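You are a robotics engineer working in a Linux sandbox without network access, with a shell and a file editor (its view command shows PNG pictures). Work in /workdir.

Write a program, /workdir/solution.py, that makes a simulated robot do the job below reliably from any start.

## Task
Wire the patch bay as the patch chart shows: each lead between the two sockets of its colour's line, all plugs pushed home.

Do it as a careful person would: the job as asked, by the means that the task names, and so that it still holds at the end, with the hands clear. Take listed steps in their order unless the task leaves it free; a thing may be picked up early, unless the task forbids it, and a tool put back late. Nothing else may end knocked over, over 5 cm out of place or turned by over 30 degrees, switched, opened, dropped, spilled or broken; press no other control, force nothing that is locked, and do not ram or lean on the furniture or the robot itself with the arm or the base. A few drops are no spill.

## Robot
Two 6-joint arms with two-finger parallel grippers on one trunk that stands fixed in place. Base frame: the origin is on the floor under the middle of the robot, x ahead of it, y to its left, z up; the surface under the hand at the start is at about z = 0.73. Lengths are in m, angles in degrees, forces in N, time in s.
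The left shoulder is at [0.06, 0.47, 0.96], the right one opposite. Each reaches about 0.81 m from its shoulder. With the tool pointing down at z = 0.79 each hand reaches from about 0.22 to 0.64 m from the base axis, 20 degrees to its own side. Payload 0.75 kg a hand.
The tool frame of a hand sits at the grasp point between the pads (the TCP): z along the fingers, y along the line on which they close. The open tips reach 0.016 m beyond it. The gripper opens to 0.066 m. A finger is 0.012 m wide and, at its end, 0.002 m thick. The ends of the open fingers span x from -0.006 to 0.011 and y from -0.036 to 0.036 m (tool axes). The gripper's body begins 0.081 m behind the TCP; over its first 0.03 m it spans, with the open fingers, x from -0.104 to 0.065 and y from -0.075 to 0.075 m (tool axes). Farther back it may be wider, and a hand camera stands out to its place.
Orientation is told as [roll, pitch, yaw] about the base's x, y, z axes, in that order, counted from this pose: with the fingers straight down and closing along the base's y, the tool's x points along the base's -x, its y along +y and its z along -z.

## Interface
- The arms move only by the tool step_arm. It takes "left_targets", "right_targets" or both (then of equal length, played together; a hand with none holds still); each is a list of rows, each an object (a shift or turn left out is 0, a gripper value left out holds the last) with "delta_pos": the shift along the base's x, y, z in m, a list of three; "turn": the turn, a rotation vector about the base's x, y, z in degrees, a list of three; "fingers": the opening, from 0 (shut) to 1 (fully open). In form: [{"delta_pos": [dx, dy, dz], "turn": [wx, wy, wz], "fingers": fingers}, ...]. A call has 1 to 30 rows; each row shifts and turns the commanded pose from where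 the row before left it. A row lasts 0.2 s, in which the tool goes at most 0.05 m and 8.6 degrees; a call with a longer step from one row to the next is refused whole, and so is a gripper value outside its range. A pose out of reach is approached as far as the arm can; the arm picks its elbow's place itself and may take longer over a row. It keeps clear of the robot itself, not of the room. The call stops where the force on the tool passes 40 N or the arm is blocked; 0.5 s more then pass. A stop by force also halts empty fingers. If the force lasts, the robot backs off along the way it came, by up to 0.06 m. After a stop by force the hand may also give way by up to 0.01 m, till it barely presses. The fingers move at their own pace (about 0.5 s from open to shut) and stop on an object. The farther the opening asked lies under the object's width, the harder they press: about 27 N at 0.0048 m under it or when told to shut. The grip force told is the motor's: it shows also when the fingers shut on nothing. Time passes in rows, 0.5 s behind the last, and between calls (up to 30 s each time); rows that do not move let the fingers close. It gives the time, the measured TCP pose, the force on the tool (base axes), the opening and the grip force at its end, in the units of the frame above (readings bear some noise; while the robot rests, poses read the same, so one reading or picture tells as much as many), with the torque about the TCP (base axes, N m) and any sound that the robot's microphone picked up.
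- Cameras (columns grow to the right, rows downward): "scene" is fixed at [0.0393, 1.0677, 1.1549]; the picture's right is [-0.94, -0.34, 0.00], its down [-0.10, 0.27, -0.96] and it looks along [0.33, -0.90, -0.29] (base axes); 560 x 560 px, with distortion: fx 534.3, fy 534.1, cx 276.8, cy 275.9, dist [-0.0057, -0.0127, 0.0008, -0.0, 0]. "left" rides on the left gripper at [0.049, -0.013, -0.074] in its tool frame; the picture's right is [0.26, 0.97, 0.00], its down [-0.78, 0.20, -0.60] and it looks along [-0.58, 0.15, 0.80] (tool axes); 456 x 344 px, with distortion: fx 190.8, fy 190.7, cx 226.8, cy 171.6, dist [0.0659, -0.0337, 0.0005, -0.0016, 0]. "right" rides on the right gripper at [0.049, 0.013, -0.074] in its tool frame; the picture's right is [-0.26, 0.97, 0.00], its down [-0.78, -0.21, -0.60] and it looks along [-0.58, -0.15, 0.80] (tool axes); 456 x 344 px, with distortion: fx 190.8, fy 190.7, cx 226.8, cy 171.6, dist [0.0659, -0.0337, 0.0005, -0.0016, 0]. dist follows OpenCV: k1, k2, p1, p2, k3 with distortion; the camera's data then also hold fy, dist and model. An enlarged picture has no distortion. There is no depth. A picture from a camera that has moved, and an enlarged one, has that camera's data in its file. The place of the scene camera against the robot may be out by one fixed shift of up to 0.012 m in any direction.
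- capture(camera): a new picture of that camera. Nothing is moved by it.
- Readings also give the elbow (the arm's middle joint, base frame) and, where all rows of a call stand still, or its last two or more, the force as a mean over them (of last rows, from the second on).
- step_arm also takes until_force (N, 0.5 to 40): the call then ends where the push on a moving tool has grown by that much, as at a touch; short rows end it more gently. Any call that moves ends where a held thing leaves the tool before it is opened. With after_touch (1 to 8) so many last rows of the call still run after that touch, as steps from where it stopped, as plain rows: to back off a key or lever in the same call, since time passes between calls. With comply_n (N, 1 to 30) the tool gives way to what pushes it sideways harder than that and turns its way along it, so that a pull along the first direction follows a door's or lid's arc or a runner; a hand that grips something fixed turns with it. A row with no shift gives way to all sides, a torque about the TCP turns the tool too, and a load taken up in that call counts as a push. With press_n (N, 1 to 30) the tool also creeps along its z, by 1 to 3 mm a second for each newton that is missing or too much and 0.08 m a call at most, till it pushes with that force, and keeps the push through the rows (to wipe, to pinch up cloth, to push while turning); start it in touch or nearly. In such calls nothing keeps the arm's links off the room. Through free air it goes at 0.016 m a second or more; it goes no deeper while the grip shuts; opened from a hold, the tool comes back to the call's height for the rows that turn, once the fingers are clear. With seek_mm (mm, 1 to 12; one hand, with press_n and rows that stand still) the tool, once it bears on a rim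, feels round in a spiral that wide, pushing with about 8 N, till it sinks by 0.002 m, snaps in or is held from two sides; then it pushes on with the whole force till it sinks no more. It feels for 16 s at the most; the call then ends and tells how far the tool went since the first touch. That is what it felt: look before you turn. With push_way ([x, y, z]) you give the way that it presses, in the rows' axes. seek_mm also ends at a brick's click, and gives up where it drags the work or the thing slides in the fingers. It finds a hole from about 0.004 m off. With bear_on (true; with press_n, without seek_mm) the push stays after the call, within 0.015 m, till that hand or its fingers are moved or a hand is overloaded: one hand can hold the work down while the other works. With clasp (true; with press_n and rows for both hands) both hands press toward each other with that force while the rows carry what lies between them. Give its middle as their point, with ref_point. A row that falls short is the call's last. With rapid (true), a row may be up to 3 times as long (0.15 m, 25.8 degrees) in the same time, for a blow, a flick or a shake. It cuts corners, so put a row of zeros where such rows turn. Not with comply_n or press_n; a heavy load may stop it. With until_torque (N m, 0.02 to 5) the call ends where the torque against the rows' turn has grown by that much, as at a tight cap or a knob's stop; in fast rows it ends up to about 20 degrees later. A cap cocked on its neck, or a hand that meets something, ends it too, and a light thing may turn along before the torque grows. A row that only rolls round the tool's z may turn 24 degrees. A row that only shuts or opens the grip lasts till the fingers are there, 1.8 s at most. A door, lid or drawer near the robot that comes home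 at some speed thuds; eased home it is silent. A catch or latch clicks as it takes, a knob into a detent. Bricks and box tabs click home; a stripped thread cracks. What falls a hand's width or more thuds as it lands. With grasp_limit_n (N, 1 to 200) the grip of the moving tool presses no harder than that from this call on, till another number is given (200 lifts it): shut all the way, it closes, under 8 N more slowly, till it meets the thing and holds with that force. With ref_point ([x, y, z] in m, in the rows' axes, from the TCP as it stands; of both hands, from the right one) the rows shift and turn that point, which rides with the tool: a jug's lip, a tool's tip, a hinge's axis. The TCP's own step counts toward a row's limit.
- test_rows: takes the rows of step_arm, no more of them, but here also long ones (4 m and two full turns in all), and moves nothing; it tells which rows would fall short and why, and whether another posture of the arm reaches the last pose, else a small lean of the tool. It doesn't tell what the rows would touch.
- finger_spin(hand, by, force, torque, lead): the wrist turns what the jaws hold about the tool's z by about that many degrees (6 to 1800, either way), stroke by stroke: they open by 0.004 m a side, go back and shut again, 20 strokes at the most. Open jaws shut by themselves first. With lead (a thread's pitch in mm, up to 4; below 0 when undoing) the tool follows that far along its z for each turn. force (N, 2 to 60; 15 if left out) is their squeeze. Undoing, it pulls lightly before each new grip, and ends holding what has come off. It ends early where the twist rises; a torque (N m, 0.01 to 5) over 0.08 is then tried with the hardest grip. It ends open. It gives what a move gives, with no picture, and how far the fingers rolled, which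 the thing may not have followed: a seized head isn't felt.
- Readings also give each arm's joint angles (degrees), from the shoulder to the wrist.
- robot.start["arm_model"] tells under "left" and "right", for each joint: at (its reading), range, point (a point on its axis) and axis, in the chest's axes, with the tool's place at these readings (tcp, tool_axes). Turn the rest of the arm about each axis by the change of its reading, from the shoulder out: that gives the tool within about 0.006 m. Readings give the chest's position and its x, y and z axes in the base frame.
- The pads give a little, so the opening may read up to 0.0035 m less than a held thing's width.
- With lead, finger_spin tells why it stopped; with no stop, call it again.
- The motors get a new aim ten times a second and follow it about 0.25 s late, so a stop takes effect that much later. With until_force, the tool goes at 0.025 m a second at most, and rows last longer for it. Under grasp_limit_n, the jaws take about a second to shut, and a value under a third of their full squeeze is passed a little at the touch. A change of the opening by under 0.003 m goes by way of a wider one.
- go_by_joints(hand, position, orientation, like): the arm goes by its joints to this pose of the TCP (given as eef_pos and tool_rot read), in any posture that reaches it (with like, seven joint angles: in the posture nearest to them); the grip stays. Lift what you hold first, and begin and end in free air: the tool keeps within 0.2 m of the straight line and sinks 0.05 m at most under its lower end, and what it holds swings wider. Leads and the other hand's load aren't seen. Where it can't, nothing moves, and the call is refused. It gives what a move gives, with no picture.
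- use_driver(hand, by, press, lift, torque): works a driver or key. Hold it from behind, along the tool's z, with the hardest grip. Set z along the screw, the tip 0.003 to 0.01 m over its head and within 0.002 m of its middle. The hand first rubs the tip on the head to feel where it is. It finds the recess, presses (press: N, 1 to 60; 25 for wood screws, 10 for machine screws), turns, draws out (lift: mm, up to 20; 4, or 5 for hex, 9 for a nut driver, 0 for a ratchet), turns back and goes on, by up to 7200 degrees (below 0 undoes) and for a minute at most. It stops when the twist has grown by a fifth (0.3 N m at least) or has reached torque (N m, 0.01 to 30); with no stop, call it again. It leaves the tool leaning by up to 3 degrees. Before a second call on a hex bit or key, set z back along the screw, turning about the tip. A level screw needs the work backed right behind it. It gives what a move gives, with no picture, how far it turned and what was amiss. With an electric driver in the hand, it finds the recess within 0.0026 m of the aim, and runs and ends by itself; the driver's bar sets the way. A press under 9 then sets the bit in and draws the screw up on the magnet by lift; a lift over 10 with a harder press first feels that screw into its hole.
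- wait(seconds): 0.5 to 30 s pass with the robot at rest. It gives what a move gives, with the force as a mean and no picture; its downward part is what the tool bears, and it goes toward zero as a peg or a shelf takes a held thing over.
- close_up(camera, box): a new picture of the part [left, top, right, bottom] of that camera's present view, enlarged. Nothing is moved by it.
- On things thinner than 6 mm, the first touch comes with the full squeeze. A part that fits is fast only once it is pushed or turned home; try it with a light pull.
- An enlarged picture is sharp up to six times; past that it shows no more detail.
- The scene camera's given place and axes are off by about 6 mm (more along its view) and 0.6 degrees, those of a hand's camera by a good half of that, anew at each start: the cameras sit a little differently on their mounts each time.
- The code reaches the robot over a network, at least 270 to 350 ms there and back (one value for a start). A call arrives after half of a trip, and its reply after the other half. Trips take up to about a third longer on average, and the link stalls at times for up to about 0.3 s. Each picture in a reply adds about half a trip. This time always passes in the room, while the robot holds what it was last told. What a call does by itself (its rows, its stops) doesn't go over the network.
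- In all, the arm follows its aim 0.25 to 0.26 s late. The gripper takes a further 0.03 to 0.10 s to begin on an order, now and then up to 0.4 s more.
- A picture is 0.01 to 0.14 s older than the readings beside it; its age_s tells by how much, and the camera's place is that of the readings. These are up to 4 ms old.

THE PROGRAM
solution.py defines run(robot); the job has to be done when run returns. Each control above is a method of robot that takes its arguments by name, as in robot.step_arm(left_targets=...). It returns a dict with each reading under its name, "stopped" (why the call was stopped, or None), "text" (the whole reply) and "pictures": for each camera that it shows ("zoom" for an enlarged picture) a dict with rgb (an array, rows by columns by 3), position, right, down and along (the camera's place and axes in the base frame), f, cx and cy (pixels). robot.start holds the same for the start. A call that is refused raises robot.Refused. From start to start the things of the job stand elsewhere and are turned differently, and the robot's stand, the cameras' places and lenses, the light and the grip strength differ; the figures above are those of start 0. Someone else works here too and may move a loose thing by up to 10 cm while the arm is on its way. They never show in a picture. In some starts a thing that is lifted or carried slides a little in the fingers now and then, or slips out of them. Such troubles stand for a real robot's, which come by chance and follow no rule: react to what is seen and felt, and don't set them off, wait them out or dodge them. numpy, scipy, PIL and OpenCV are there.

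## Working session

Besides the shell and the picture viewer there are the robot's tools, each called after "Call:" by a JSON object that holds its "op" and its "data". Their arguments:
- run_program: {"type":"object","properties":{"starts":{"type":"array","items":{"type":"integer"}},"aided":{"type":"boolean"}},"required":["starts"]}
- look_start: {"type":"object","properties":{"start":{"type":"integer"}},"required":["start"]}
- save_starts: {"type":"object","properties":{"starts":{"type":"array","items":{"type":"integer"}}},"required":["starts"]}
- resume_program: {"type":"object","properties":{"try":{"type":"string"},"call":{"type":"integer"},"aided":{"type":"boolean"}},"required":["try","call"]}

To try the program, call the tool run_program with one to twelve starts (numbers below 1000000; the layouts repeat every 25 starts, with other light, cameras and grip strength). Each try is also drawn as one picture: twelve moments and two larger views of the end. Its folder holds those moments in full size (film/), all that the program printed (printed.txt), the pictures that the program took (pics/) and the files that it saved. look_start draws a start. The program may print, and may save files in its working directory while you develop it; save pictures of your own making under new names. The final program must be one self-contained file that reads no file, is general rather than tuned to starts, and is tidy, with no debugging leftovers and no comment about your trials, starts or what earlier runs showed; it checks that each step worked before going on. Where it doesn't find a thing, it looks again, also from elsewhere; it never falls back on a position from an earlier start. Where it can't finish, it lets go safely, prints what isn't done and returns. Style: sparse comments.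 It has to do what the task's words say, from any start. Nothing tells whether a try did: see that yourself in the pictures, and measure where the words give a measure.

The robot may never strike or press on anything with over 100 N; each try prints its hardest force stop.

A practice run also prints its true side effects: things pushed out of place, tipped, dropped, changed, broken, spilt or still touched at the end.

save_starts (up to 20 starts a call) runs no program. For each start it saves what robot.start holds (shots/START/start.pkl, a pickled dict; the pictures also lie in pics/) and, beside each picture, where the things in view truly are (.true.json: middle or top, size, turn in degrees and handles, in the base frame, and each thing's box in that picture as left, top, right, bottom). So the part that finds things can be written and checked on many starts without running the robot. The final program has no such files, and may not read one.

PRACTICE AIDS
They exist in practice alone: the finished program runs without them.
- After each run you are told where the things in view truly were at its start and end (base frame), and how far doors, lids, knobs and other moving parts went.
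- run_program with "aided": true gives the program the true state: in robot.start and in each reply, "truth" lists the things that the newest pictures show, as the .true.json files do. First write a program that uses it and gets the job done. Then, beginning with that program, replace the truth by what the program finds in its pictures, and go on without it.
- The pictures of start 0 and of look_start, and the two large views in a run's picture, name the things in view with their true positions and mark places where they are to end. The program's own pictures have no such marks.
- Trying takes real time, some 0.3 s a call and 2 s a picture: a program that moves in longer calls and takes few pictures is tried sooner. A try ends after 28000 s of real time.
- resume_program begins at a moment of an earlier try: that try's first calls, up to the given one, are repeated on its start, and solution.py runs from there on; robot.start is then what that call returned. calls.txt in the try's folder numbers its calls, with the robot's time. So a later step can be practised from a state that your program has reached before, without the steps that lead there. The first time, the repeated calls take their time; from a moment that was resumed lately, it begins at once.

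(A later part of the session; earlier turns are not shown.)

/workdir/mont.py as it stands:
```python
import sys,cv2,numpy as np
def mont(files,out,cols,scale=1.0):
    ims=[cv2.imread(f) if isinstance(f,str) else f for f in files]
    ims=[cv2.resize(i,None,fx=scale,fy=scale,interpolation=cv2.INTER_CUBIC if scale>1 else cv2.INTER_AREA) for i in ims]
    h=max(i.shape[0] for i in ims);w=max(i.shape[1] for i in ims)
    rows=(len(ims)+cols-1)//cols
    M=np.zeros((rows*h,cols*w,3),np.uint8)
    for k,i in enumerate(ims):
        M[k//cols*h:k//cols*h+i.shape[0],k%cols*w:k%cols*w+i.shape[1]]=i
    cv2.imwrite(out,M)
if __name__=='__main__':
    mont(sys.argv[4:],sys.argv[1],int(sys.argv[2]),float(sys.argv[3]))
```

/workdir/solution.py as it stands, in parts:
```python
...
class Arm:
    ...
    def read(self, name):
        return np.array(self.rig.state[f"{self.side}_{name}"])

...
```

View /workdir/v/a.png

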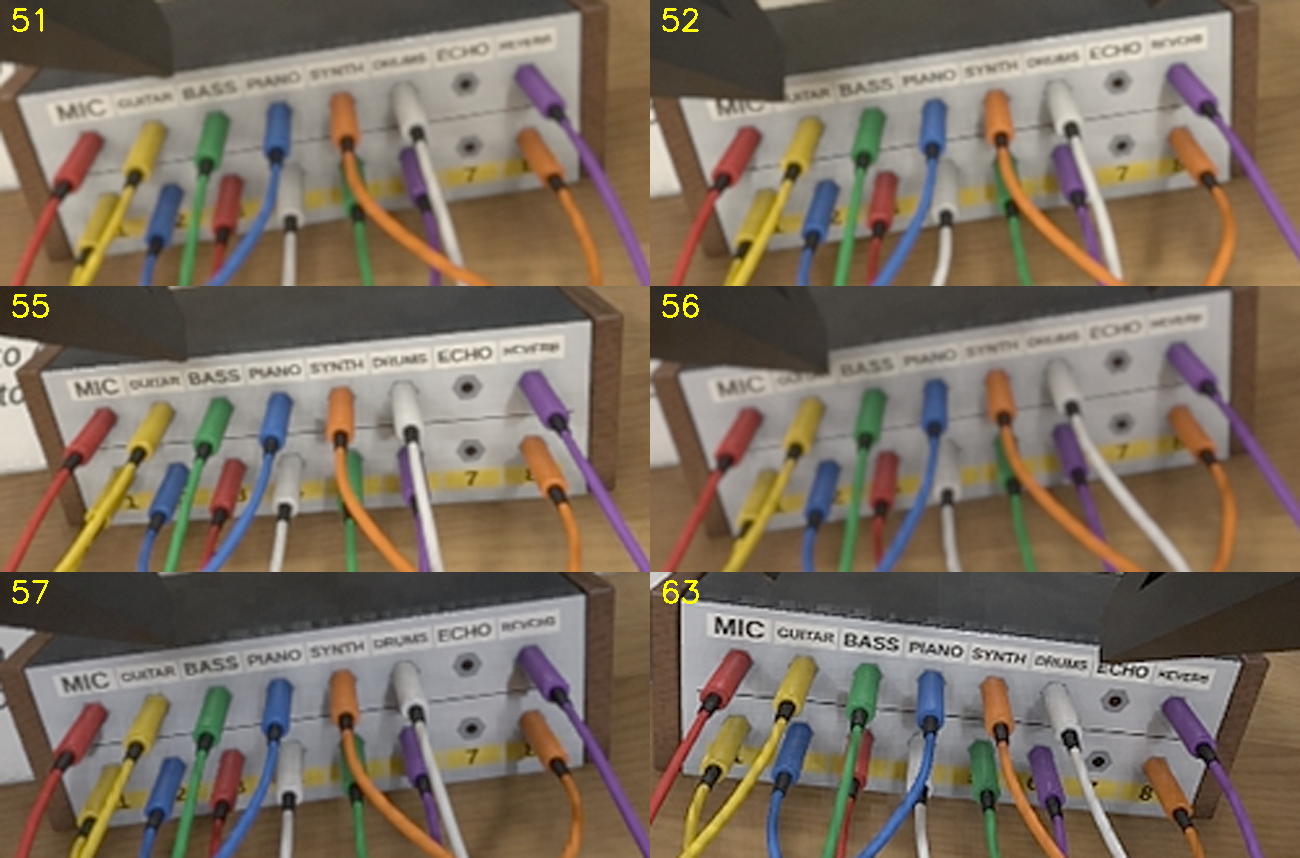

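View /workdir/v/b.png

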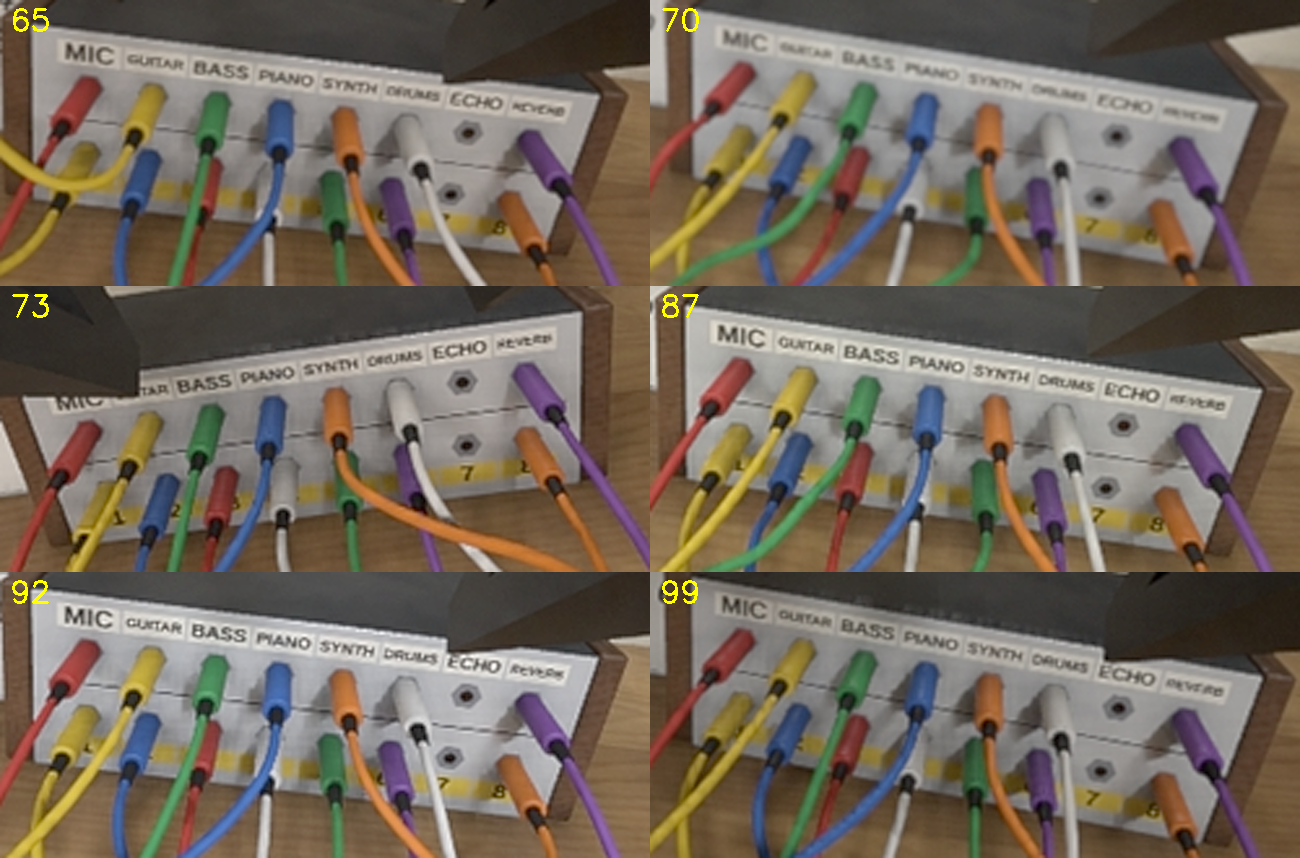

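```bash
cd /workdir; python3 - <<'E'
import glob,cv2,numpy as np,json
from mont import mont
key=lambda s:int(s.split('/')[-1].split('_')[0])
for d in sorted(glob.glob('runs/021_start*')):
    L=[l.split() for l in open(d+'/calls.txt')]
    print(d,len(L),L[-1][1],'waits',sum(l[3]=='wait' for l in L),'captures',sum(l[3]=='capture' for l in L))
fs=sorted(glob.glob('runs/021_start55/pics/*.png'),key=key)
print([f.split('/')[-1] for f in fs[:40]])
E
grep -n "open(\|np.load\|imread\|pickle\|truth\|imwrite" solution.py; grep -n "^import\|^from" solution.py; grep -n "#" solution.py | head -40; grep -n "^def run" -A45 solution.py
```

```text
runs/021_start51 806 1384.5 waits 10 captures 3
runs/021_start52 854 1430.8 waits 8 captures 3
runs/021_start55 954 1600.8 waits 4 captures 4
runs/021_start56 795 1300.3 waits 5 captures 3
runs/021_start57 823 1411.4 waits 5 captures 6
runs/021_start63 758 1351.1 waits 7 captures 3
runs/021_start65 889 1595.9 waits 10 captures 4
runs/021_start70 805 1367.3 waits 4 captures 3
runs/021_start73 882 1540.6 waits 11 captures 3
runs/021_start87 875 1463.6 waits 9 captures 3
runs/021_start92 826 1458.2 waits 6 captures 3
runs/021_start99 747 1247.2 waits 5 captures 3
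['000_scene.png', '000_left.png', '000_right.png', '005_right.png', '007_zoom.png', '009_zoom.png', '012_zoom.png', '014_zoom.png', '017_zoom.png', '019_zoom.png', '022_zoom.png', '026_left.png', '028_left.png', '030_zoom.png', '033_zoom.png', '035_zoom.png', '037_zoom.png', '040_zoom.png', '042_zoom.png', '045_zoom.png', '048_zoom.png', '050_zoom.png', '053_left.png', '054_zoom.png', '057_zoom.png', '058_zoom.png', '059_zoom.png', '060_zoom.png', '063_zoom.png', '078_zoom.png', '079_zoom.png', '080_zoom.png', '081_zoom.png', '084_zoom.png', '098_zoom.png', '099_zoom.png', '100_zoom.png', '101_zoom.png', '104_zoom.png', '117_zoom.png']
2:import collections
3:import contextlib
4:import functools
5:import itertools
6:import re
8:import cv2
9:import numpy as np
10:from scipy.optimize import least_squares
11:from scipy.spatial.transform import Rotation
77:# ---------------------------------------------------------------- arms
85:    # Spread of the errors: joint zeros, bending under weight, turn and shift of the camera.
262:            # The wrist strays anew with every move, so only a part of its miss is worth correcting.
287:# ---------------------------------------------------------------- pictures
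299:        # The arm may have settled a little since its last reading.
382:# ---------------------------------------------------------------- rows of sockets
438:# ---------------------------------------------------------------- the bay
626:# ---------------------------------------------------------------- plugs
628:# Tints as the logarithms of red and of blue over green, with the panel as white.
631:# The table's tint, and how a deep shadow shifts every tint.
633:# A plug's radius, and the places of its parts along it from the middle of its coloured body.
660:    # White blurs into the wood beside it, and so does blue to a thin grey line.
742:        # Two plugs that touch show as one patch.
779:# Points on a plug's edges, seen from behind: place along it, radius, angle round it, and slope if on a flank.
890:# ---------------------------------------------------------------- free space
921:        # The point of the table where the panel stood at first; the bay may slide, the room does not.
1007:# ---------------------------------------------------------------- the chart
1047:# ---------------------------------------------------------------- the table top
1050:# A cable is set in a U. Its hand is 1 if it leads to the left of the plug it was traced from, else -1.
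1052:# A place for a whole lead, and the move that brings it there: "drag", "lift", or a lift with a "trail" at its end.
1055:# Waiting leads lie in lanes at these distances from the table's edge; the outer lanes are filled first.
1063:# A lead at rest, measured from the middle of its bend: along it and across it.
1142:        # Pins show as white.
1183:            # Where the cable does not show, it is taken to head for the other plug.
1241:            # Plugs catch on a cable that crosses their lead.
1246:            # Plugs that are lowered onto the table may topple sideways.
1269:# ---------------------------------------------------------------- gripping and plugging in
1272:# A cable is carried with so light a squeeze that it slips out rather than pull the bay along.
1448:# ---------------------------------------------------------------- the hands
1450:# Tilts of a held plug, and how far behind and below its middle the free end of its lead then hangs.
1452:# The way of a hand that lifts a lead by its bend: shares of the way to its plugs, and heights.
1454:# The way of a hand that lays a lead down by its bend: distances from the bend's place, and heights.
1706:                # It may lie higher, along the line on which it was seen before.
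1733:        # A pin that lies under a cable is drawn out backwards.
1824:# ---------------------------------------------------------------- the job
1929:    # ---- moving leads
2117:    # ---- deciding
2262:def run(robot):
2263-    job = Job(robot)
2264-    for _ in range(2):
2265-        if not job.lines:
2266-            with job.safely():
2267-                job.plan(job.get_bearings())
2268-    if job.lines:
2269-        job.wire()
2270-    job.report()
```

View /workdir/runs/021_start55/film.png

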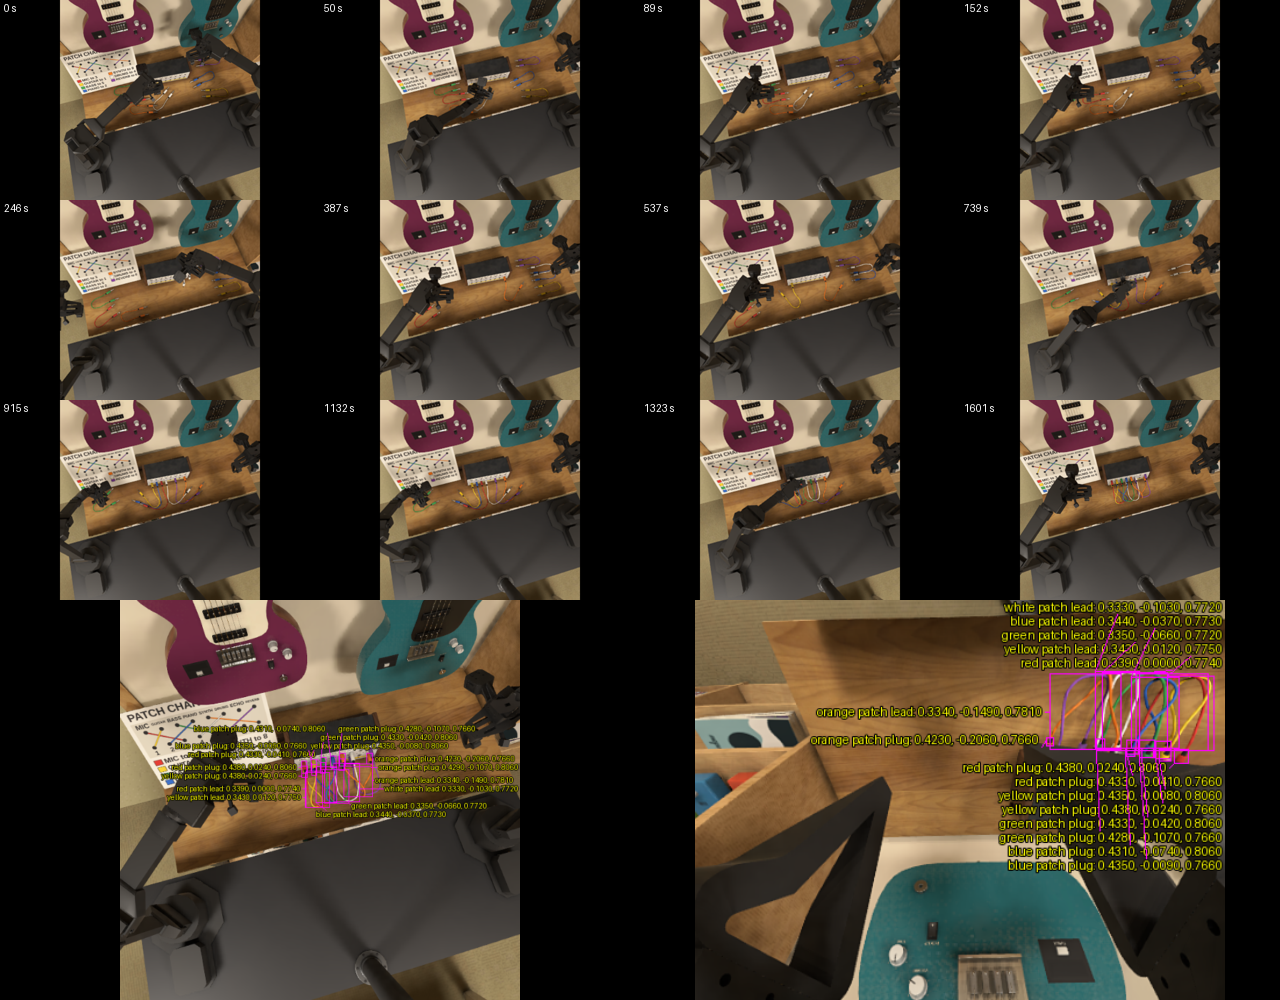

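```bash
cd /workdir; python3 - <<'E'
import glob,cv2,numpy as np
from mont import mont
key=lambda s:int(s.split('/')[-1].split('_')[0])
ims=[]
for d in sorted(glob.glob('runs/021_start*')):
    L=[f for f in sorted(glob.glob(d+'/pics/*.png'),key=key) if key(f)>0]
    # the chart close-up is the first zoom that directly follows a capture after the calibration looks
    c=[L[i+1] for i in range(len(L)-1) if 'zoom' not in L[i] and 'zoom' in L[i+1] and key(L[i+1])==key(L[i])+1]
    print(d,c)
    if c:
        im=cv2.rotate(cv2.imread(c[0]),cv2.ROTATE_180).copy()
        cv2.putText(im,d[-2:],(10,30),0,1,(0,0,255),2); ims.append(im)
mont(ims,'v/a.png',4,0.85)
E
python3 -c "import ast;ast.parse(open('/workdir/solution.py').read());print('ok')"; cmp solution.py runs/021_start99/solution.py && echo identical
```

```text
runs/021_start51 ['runs/021_start51/pics/056_zoom.png']
runs/021_start52 ['runs/021_start52/pics/046_zoom.png']
runs/021_start55 ['runs/021_start55/pics/054_zoom.png']
runs/021_start56 ['runs/021_start56/pics/056_zoom.png']
runs/021_start57 ['runs/021_start57/pics/044_zoom.png']
runs/021_start63 ['runs/021_start63/pics/056_zoom.png']
runs/021_start65 ['runs/021_start65/pics/056_zoom.png']
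runs/021_start70 ['runs/021_start70/pics/056_zoom.png']
runs/021_start73 ['runs/021_start73/pics/054_zoom.png']
runs/021_start87 ['runs/021_start87/pics/053_zoom.png']
runs/021_start92 ['runs/021_start92/pics/056_zoom.png']
runs/021_start99 ['runs/021_start99/pics/056_zoom.png']
ok
identical
```

View /workdir/v/a.png

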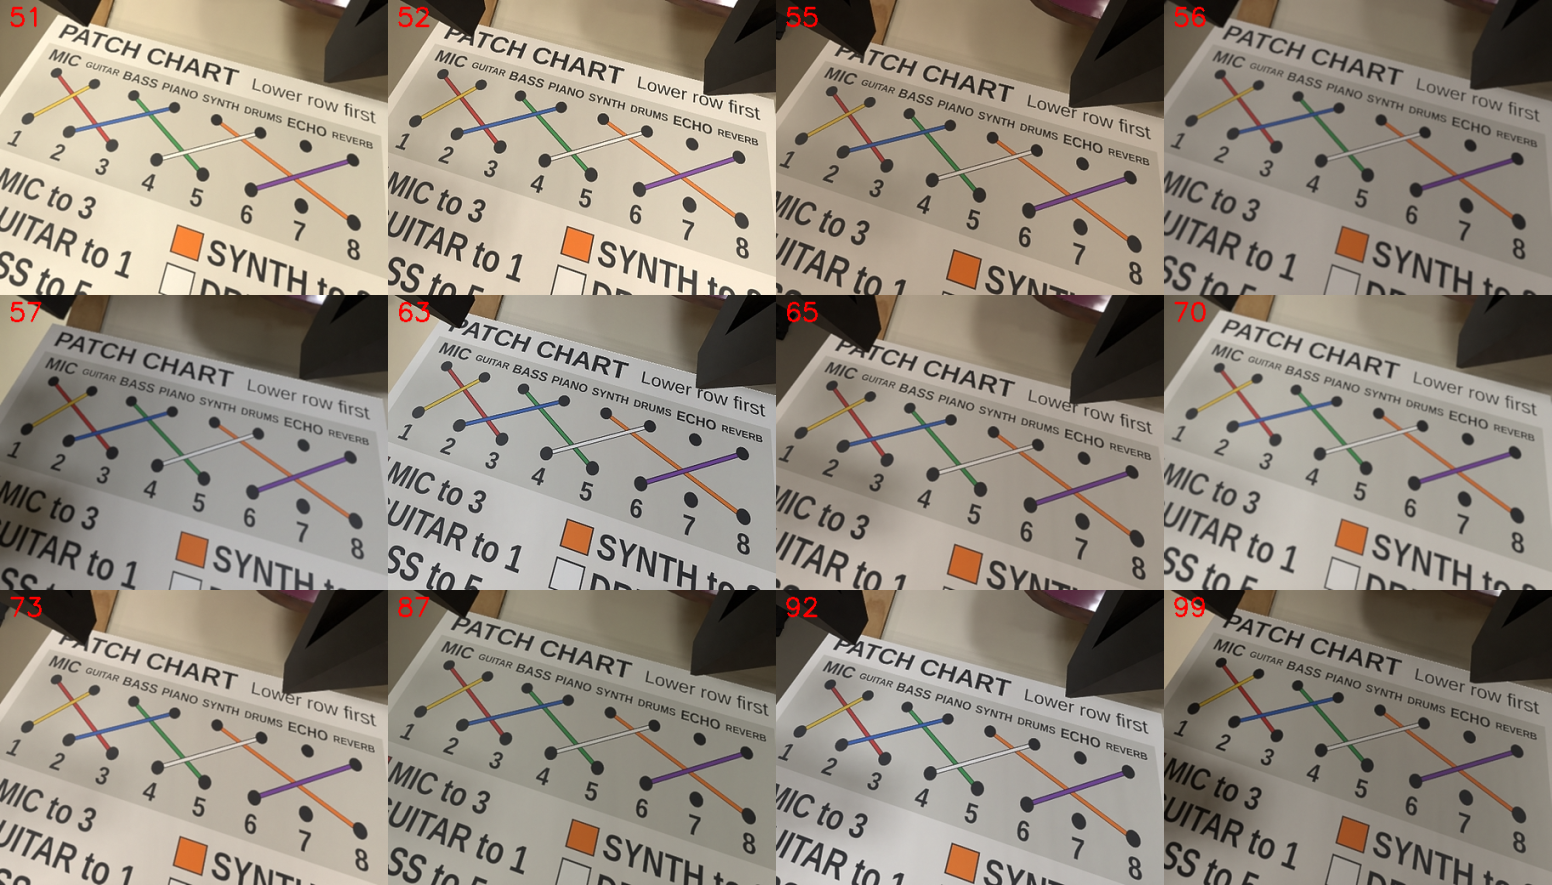

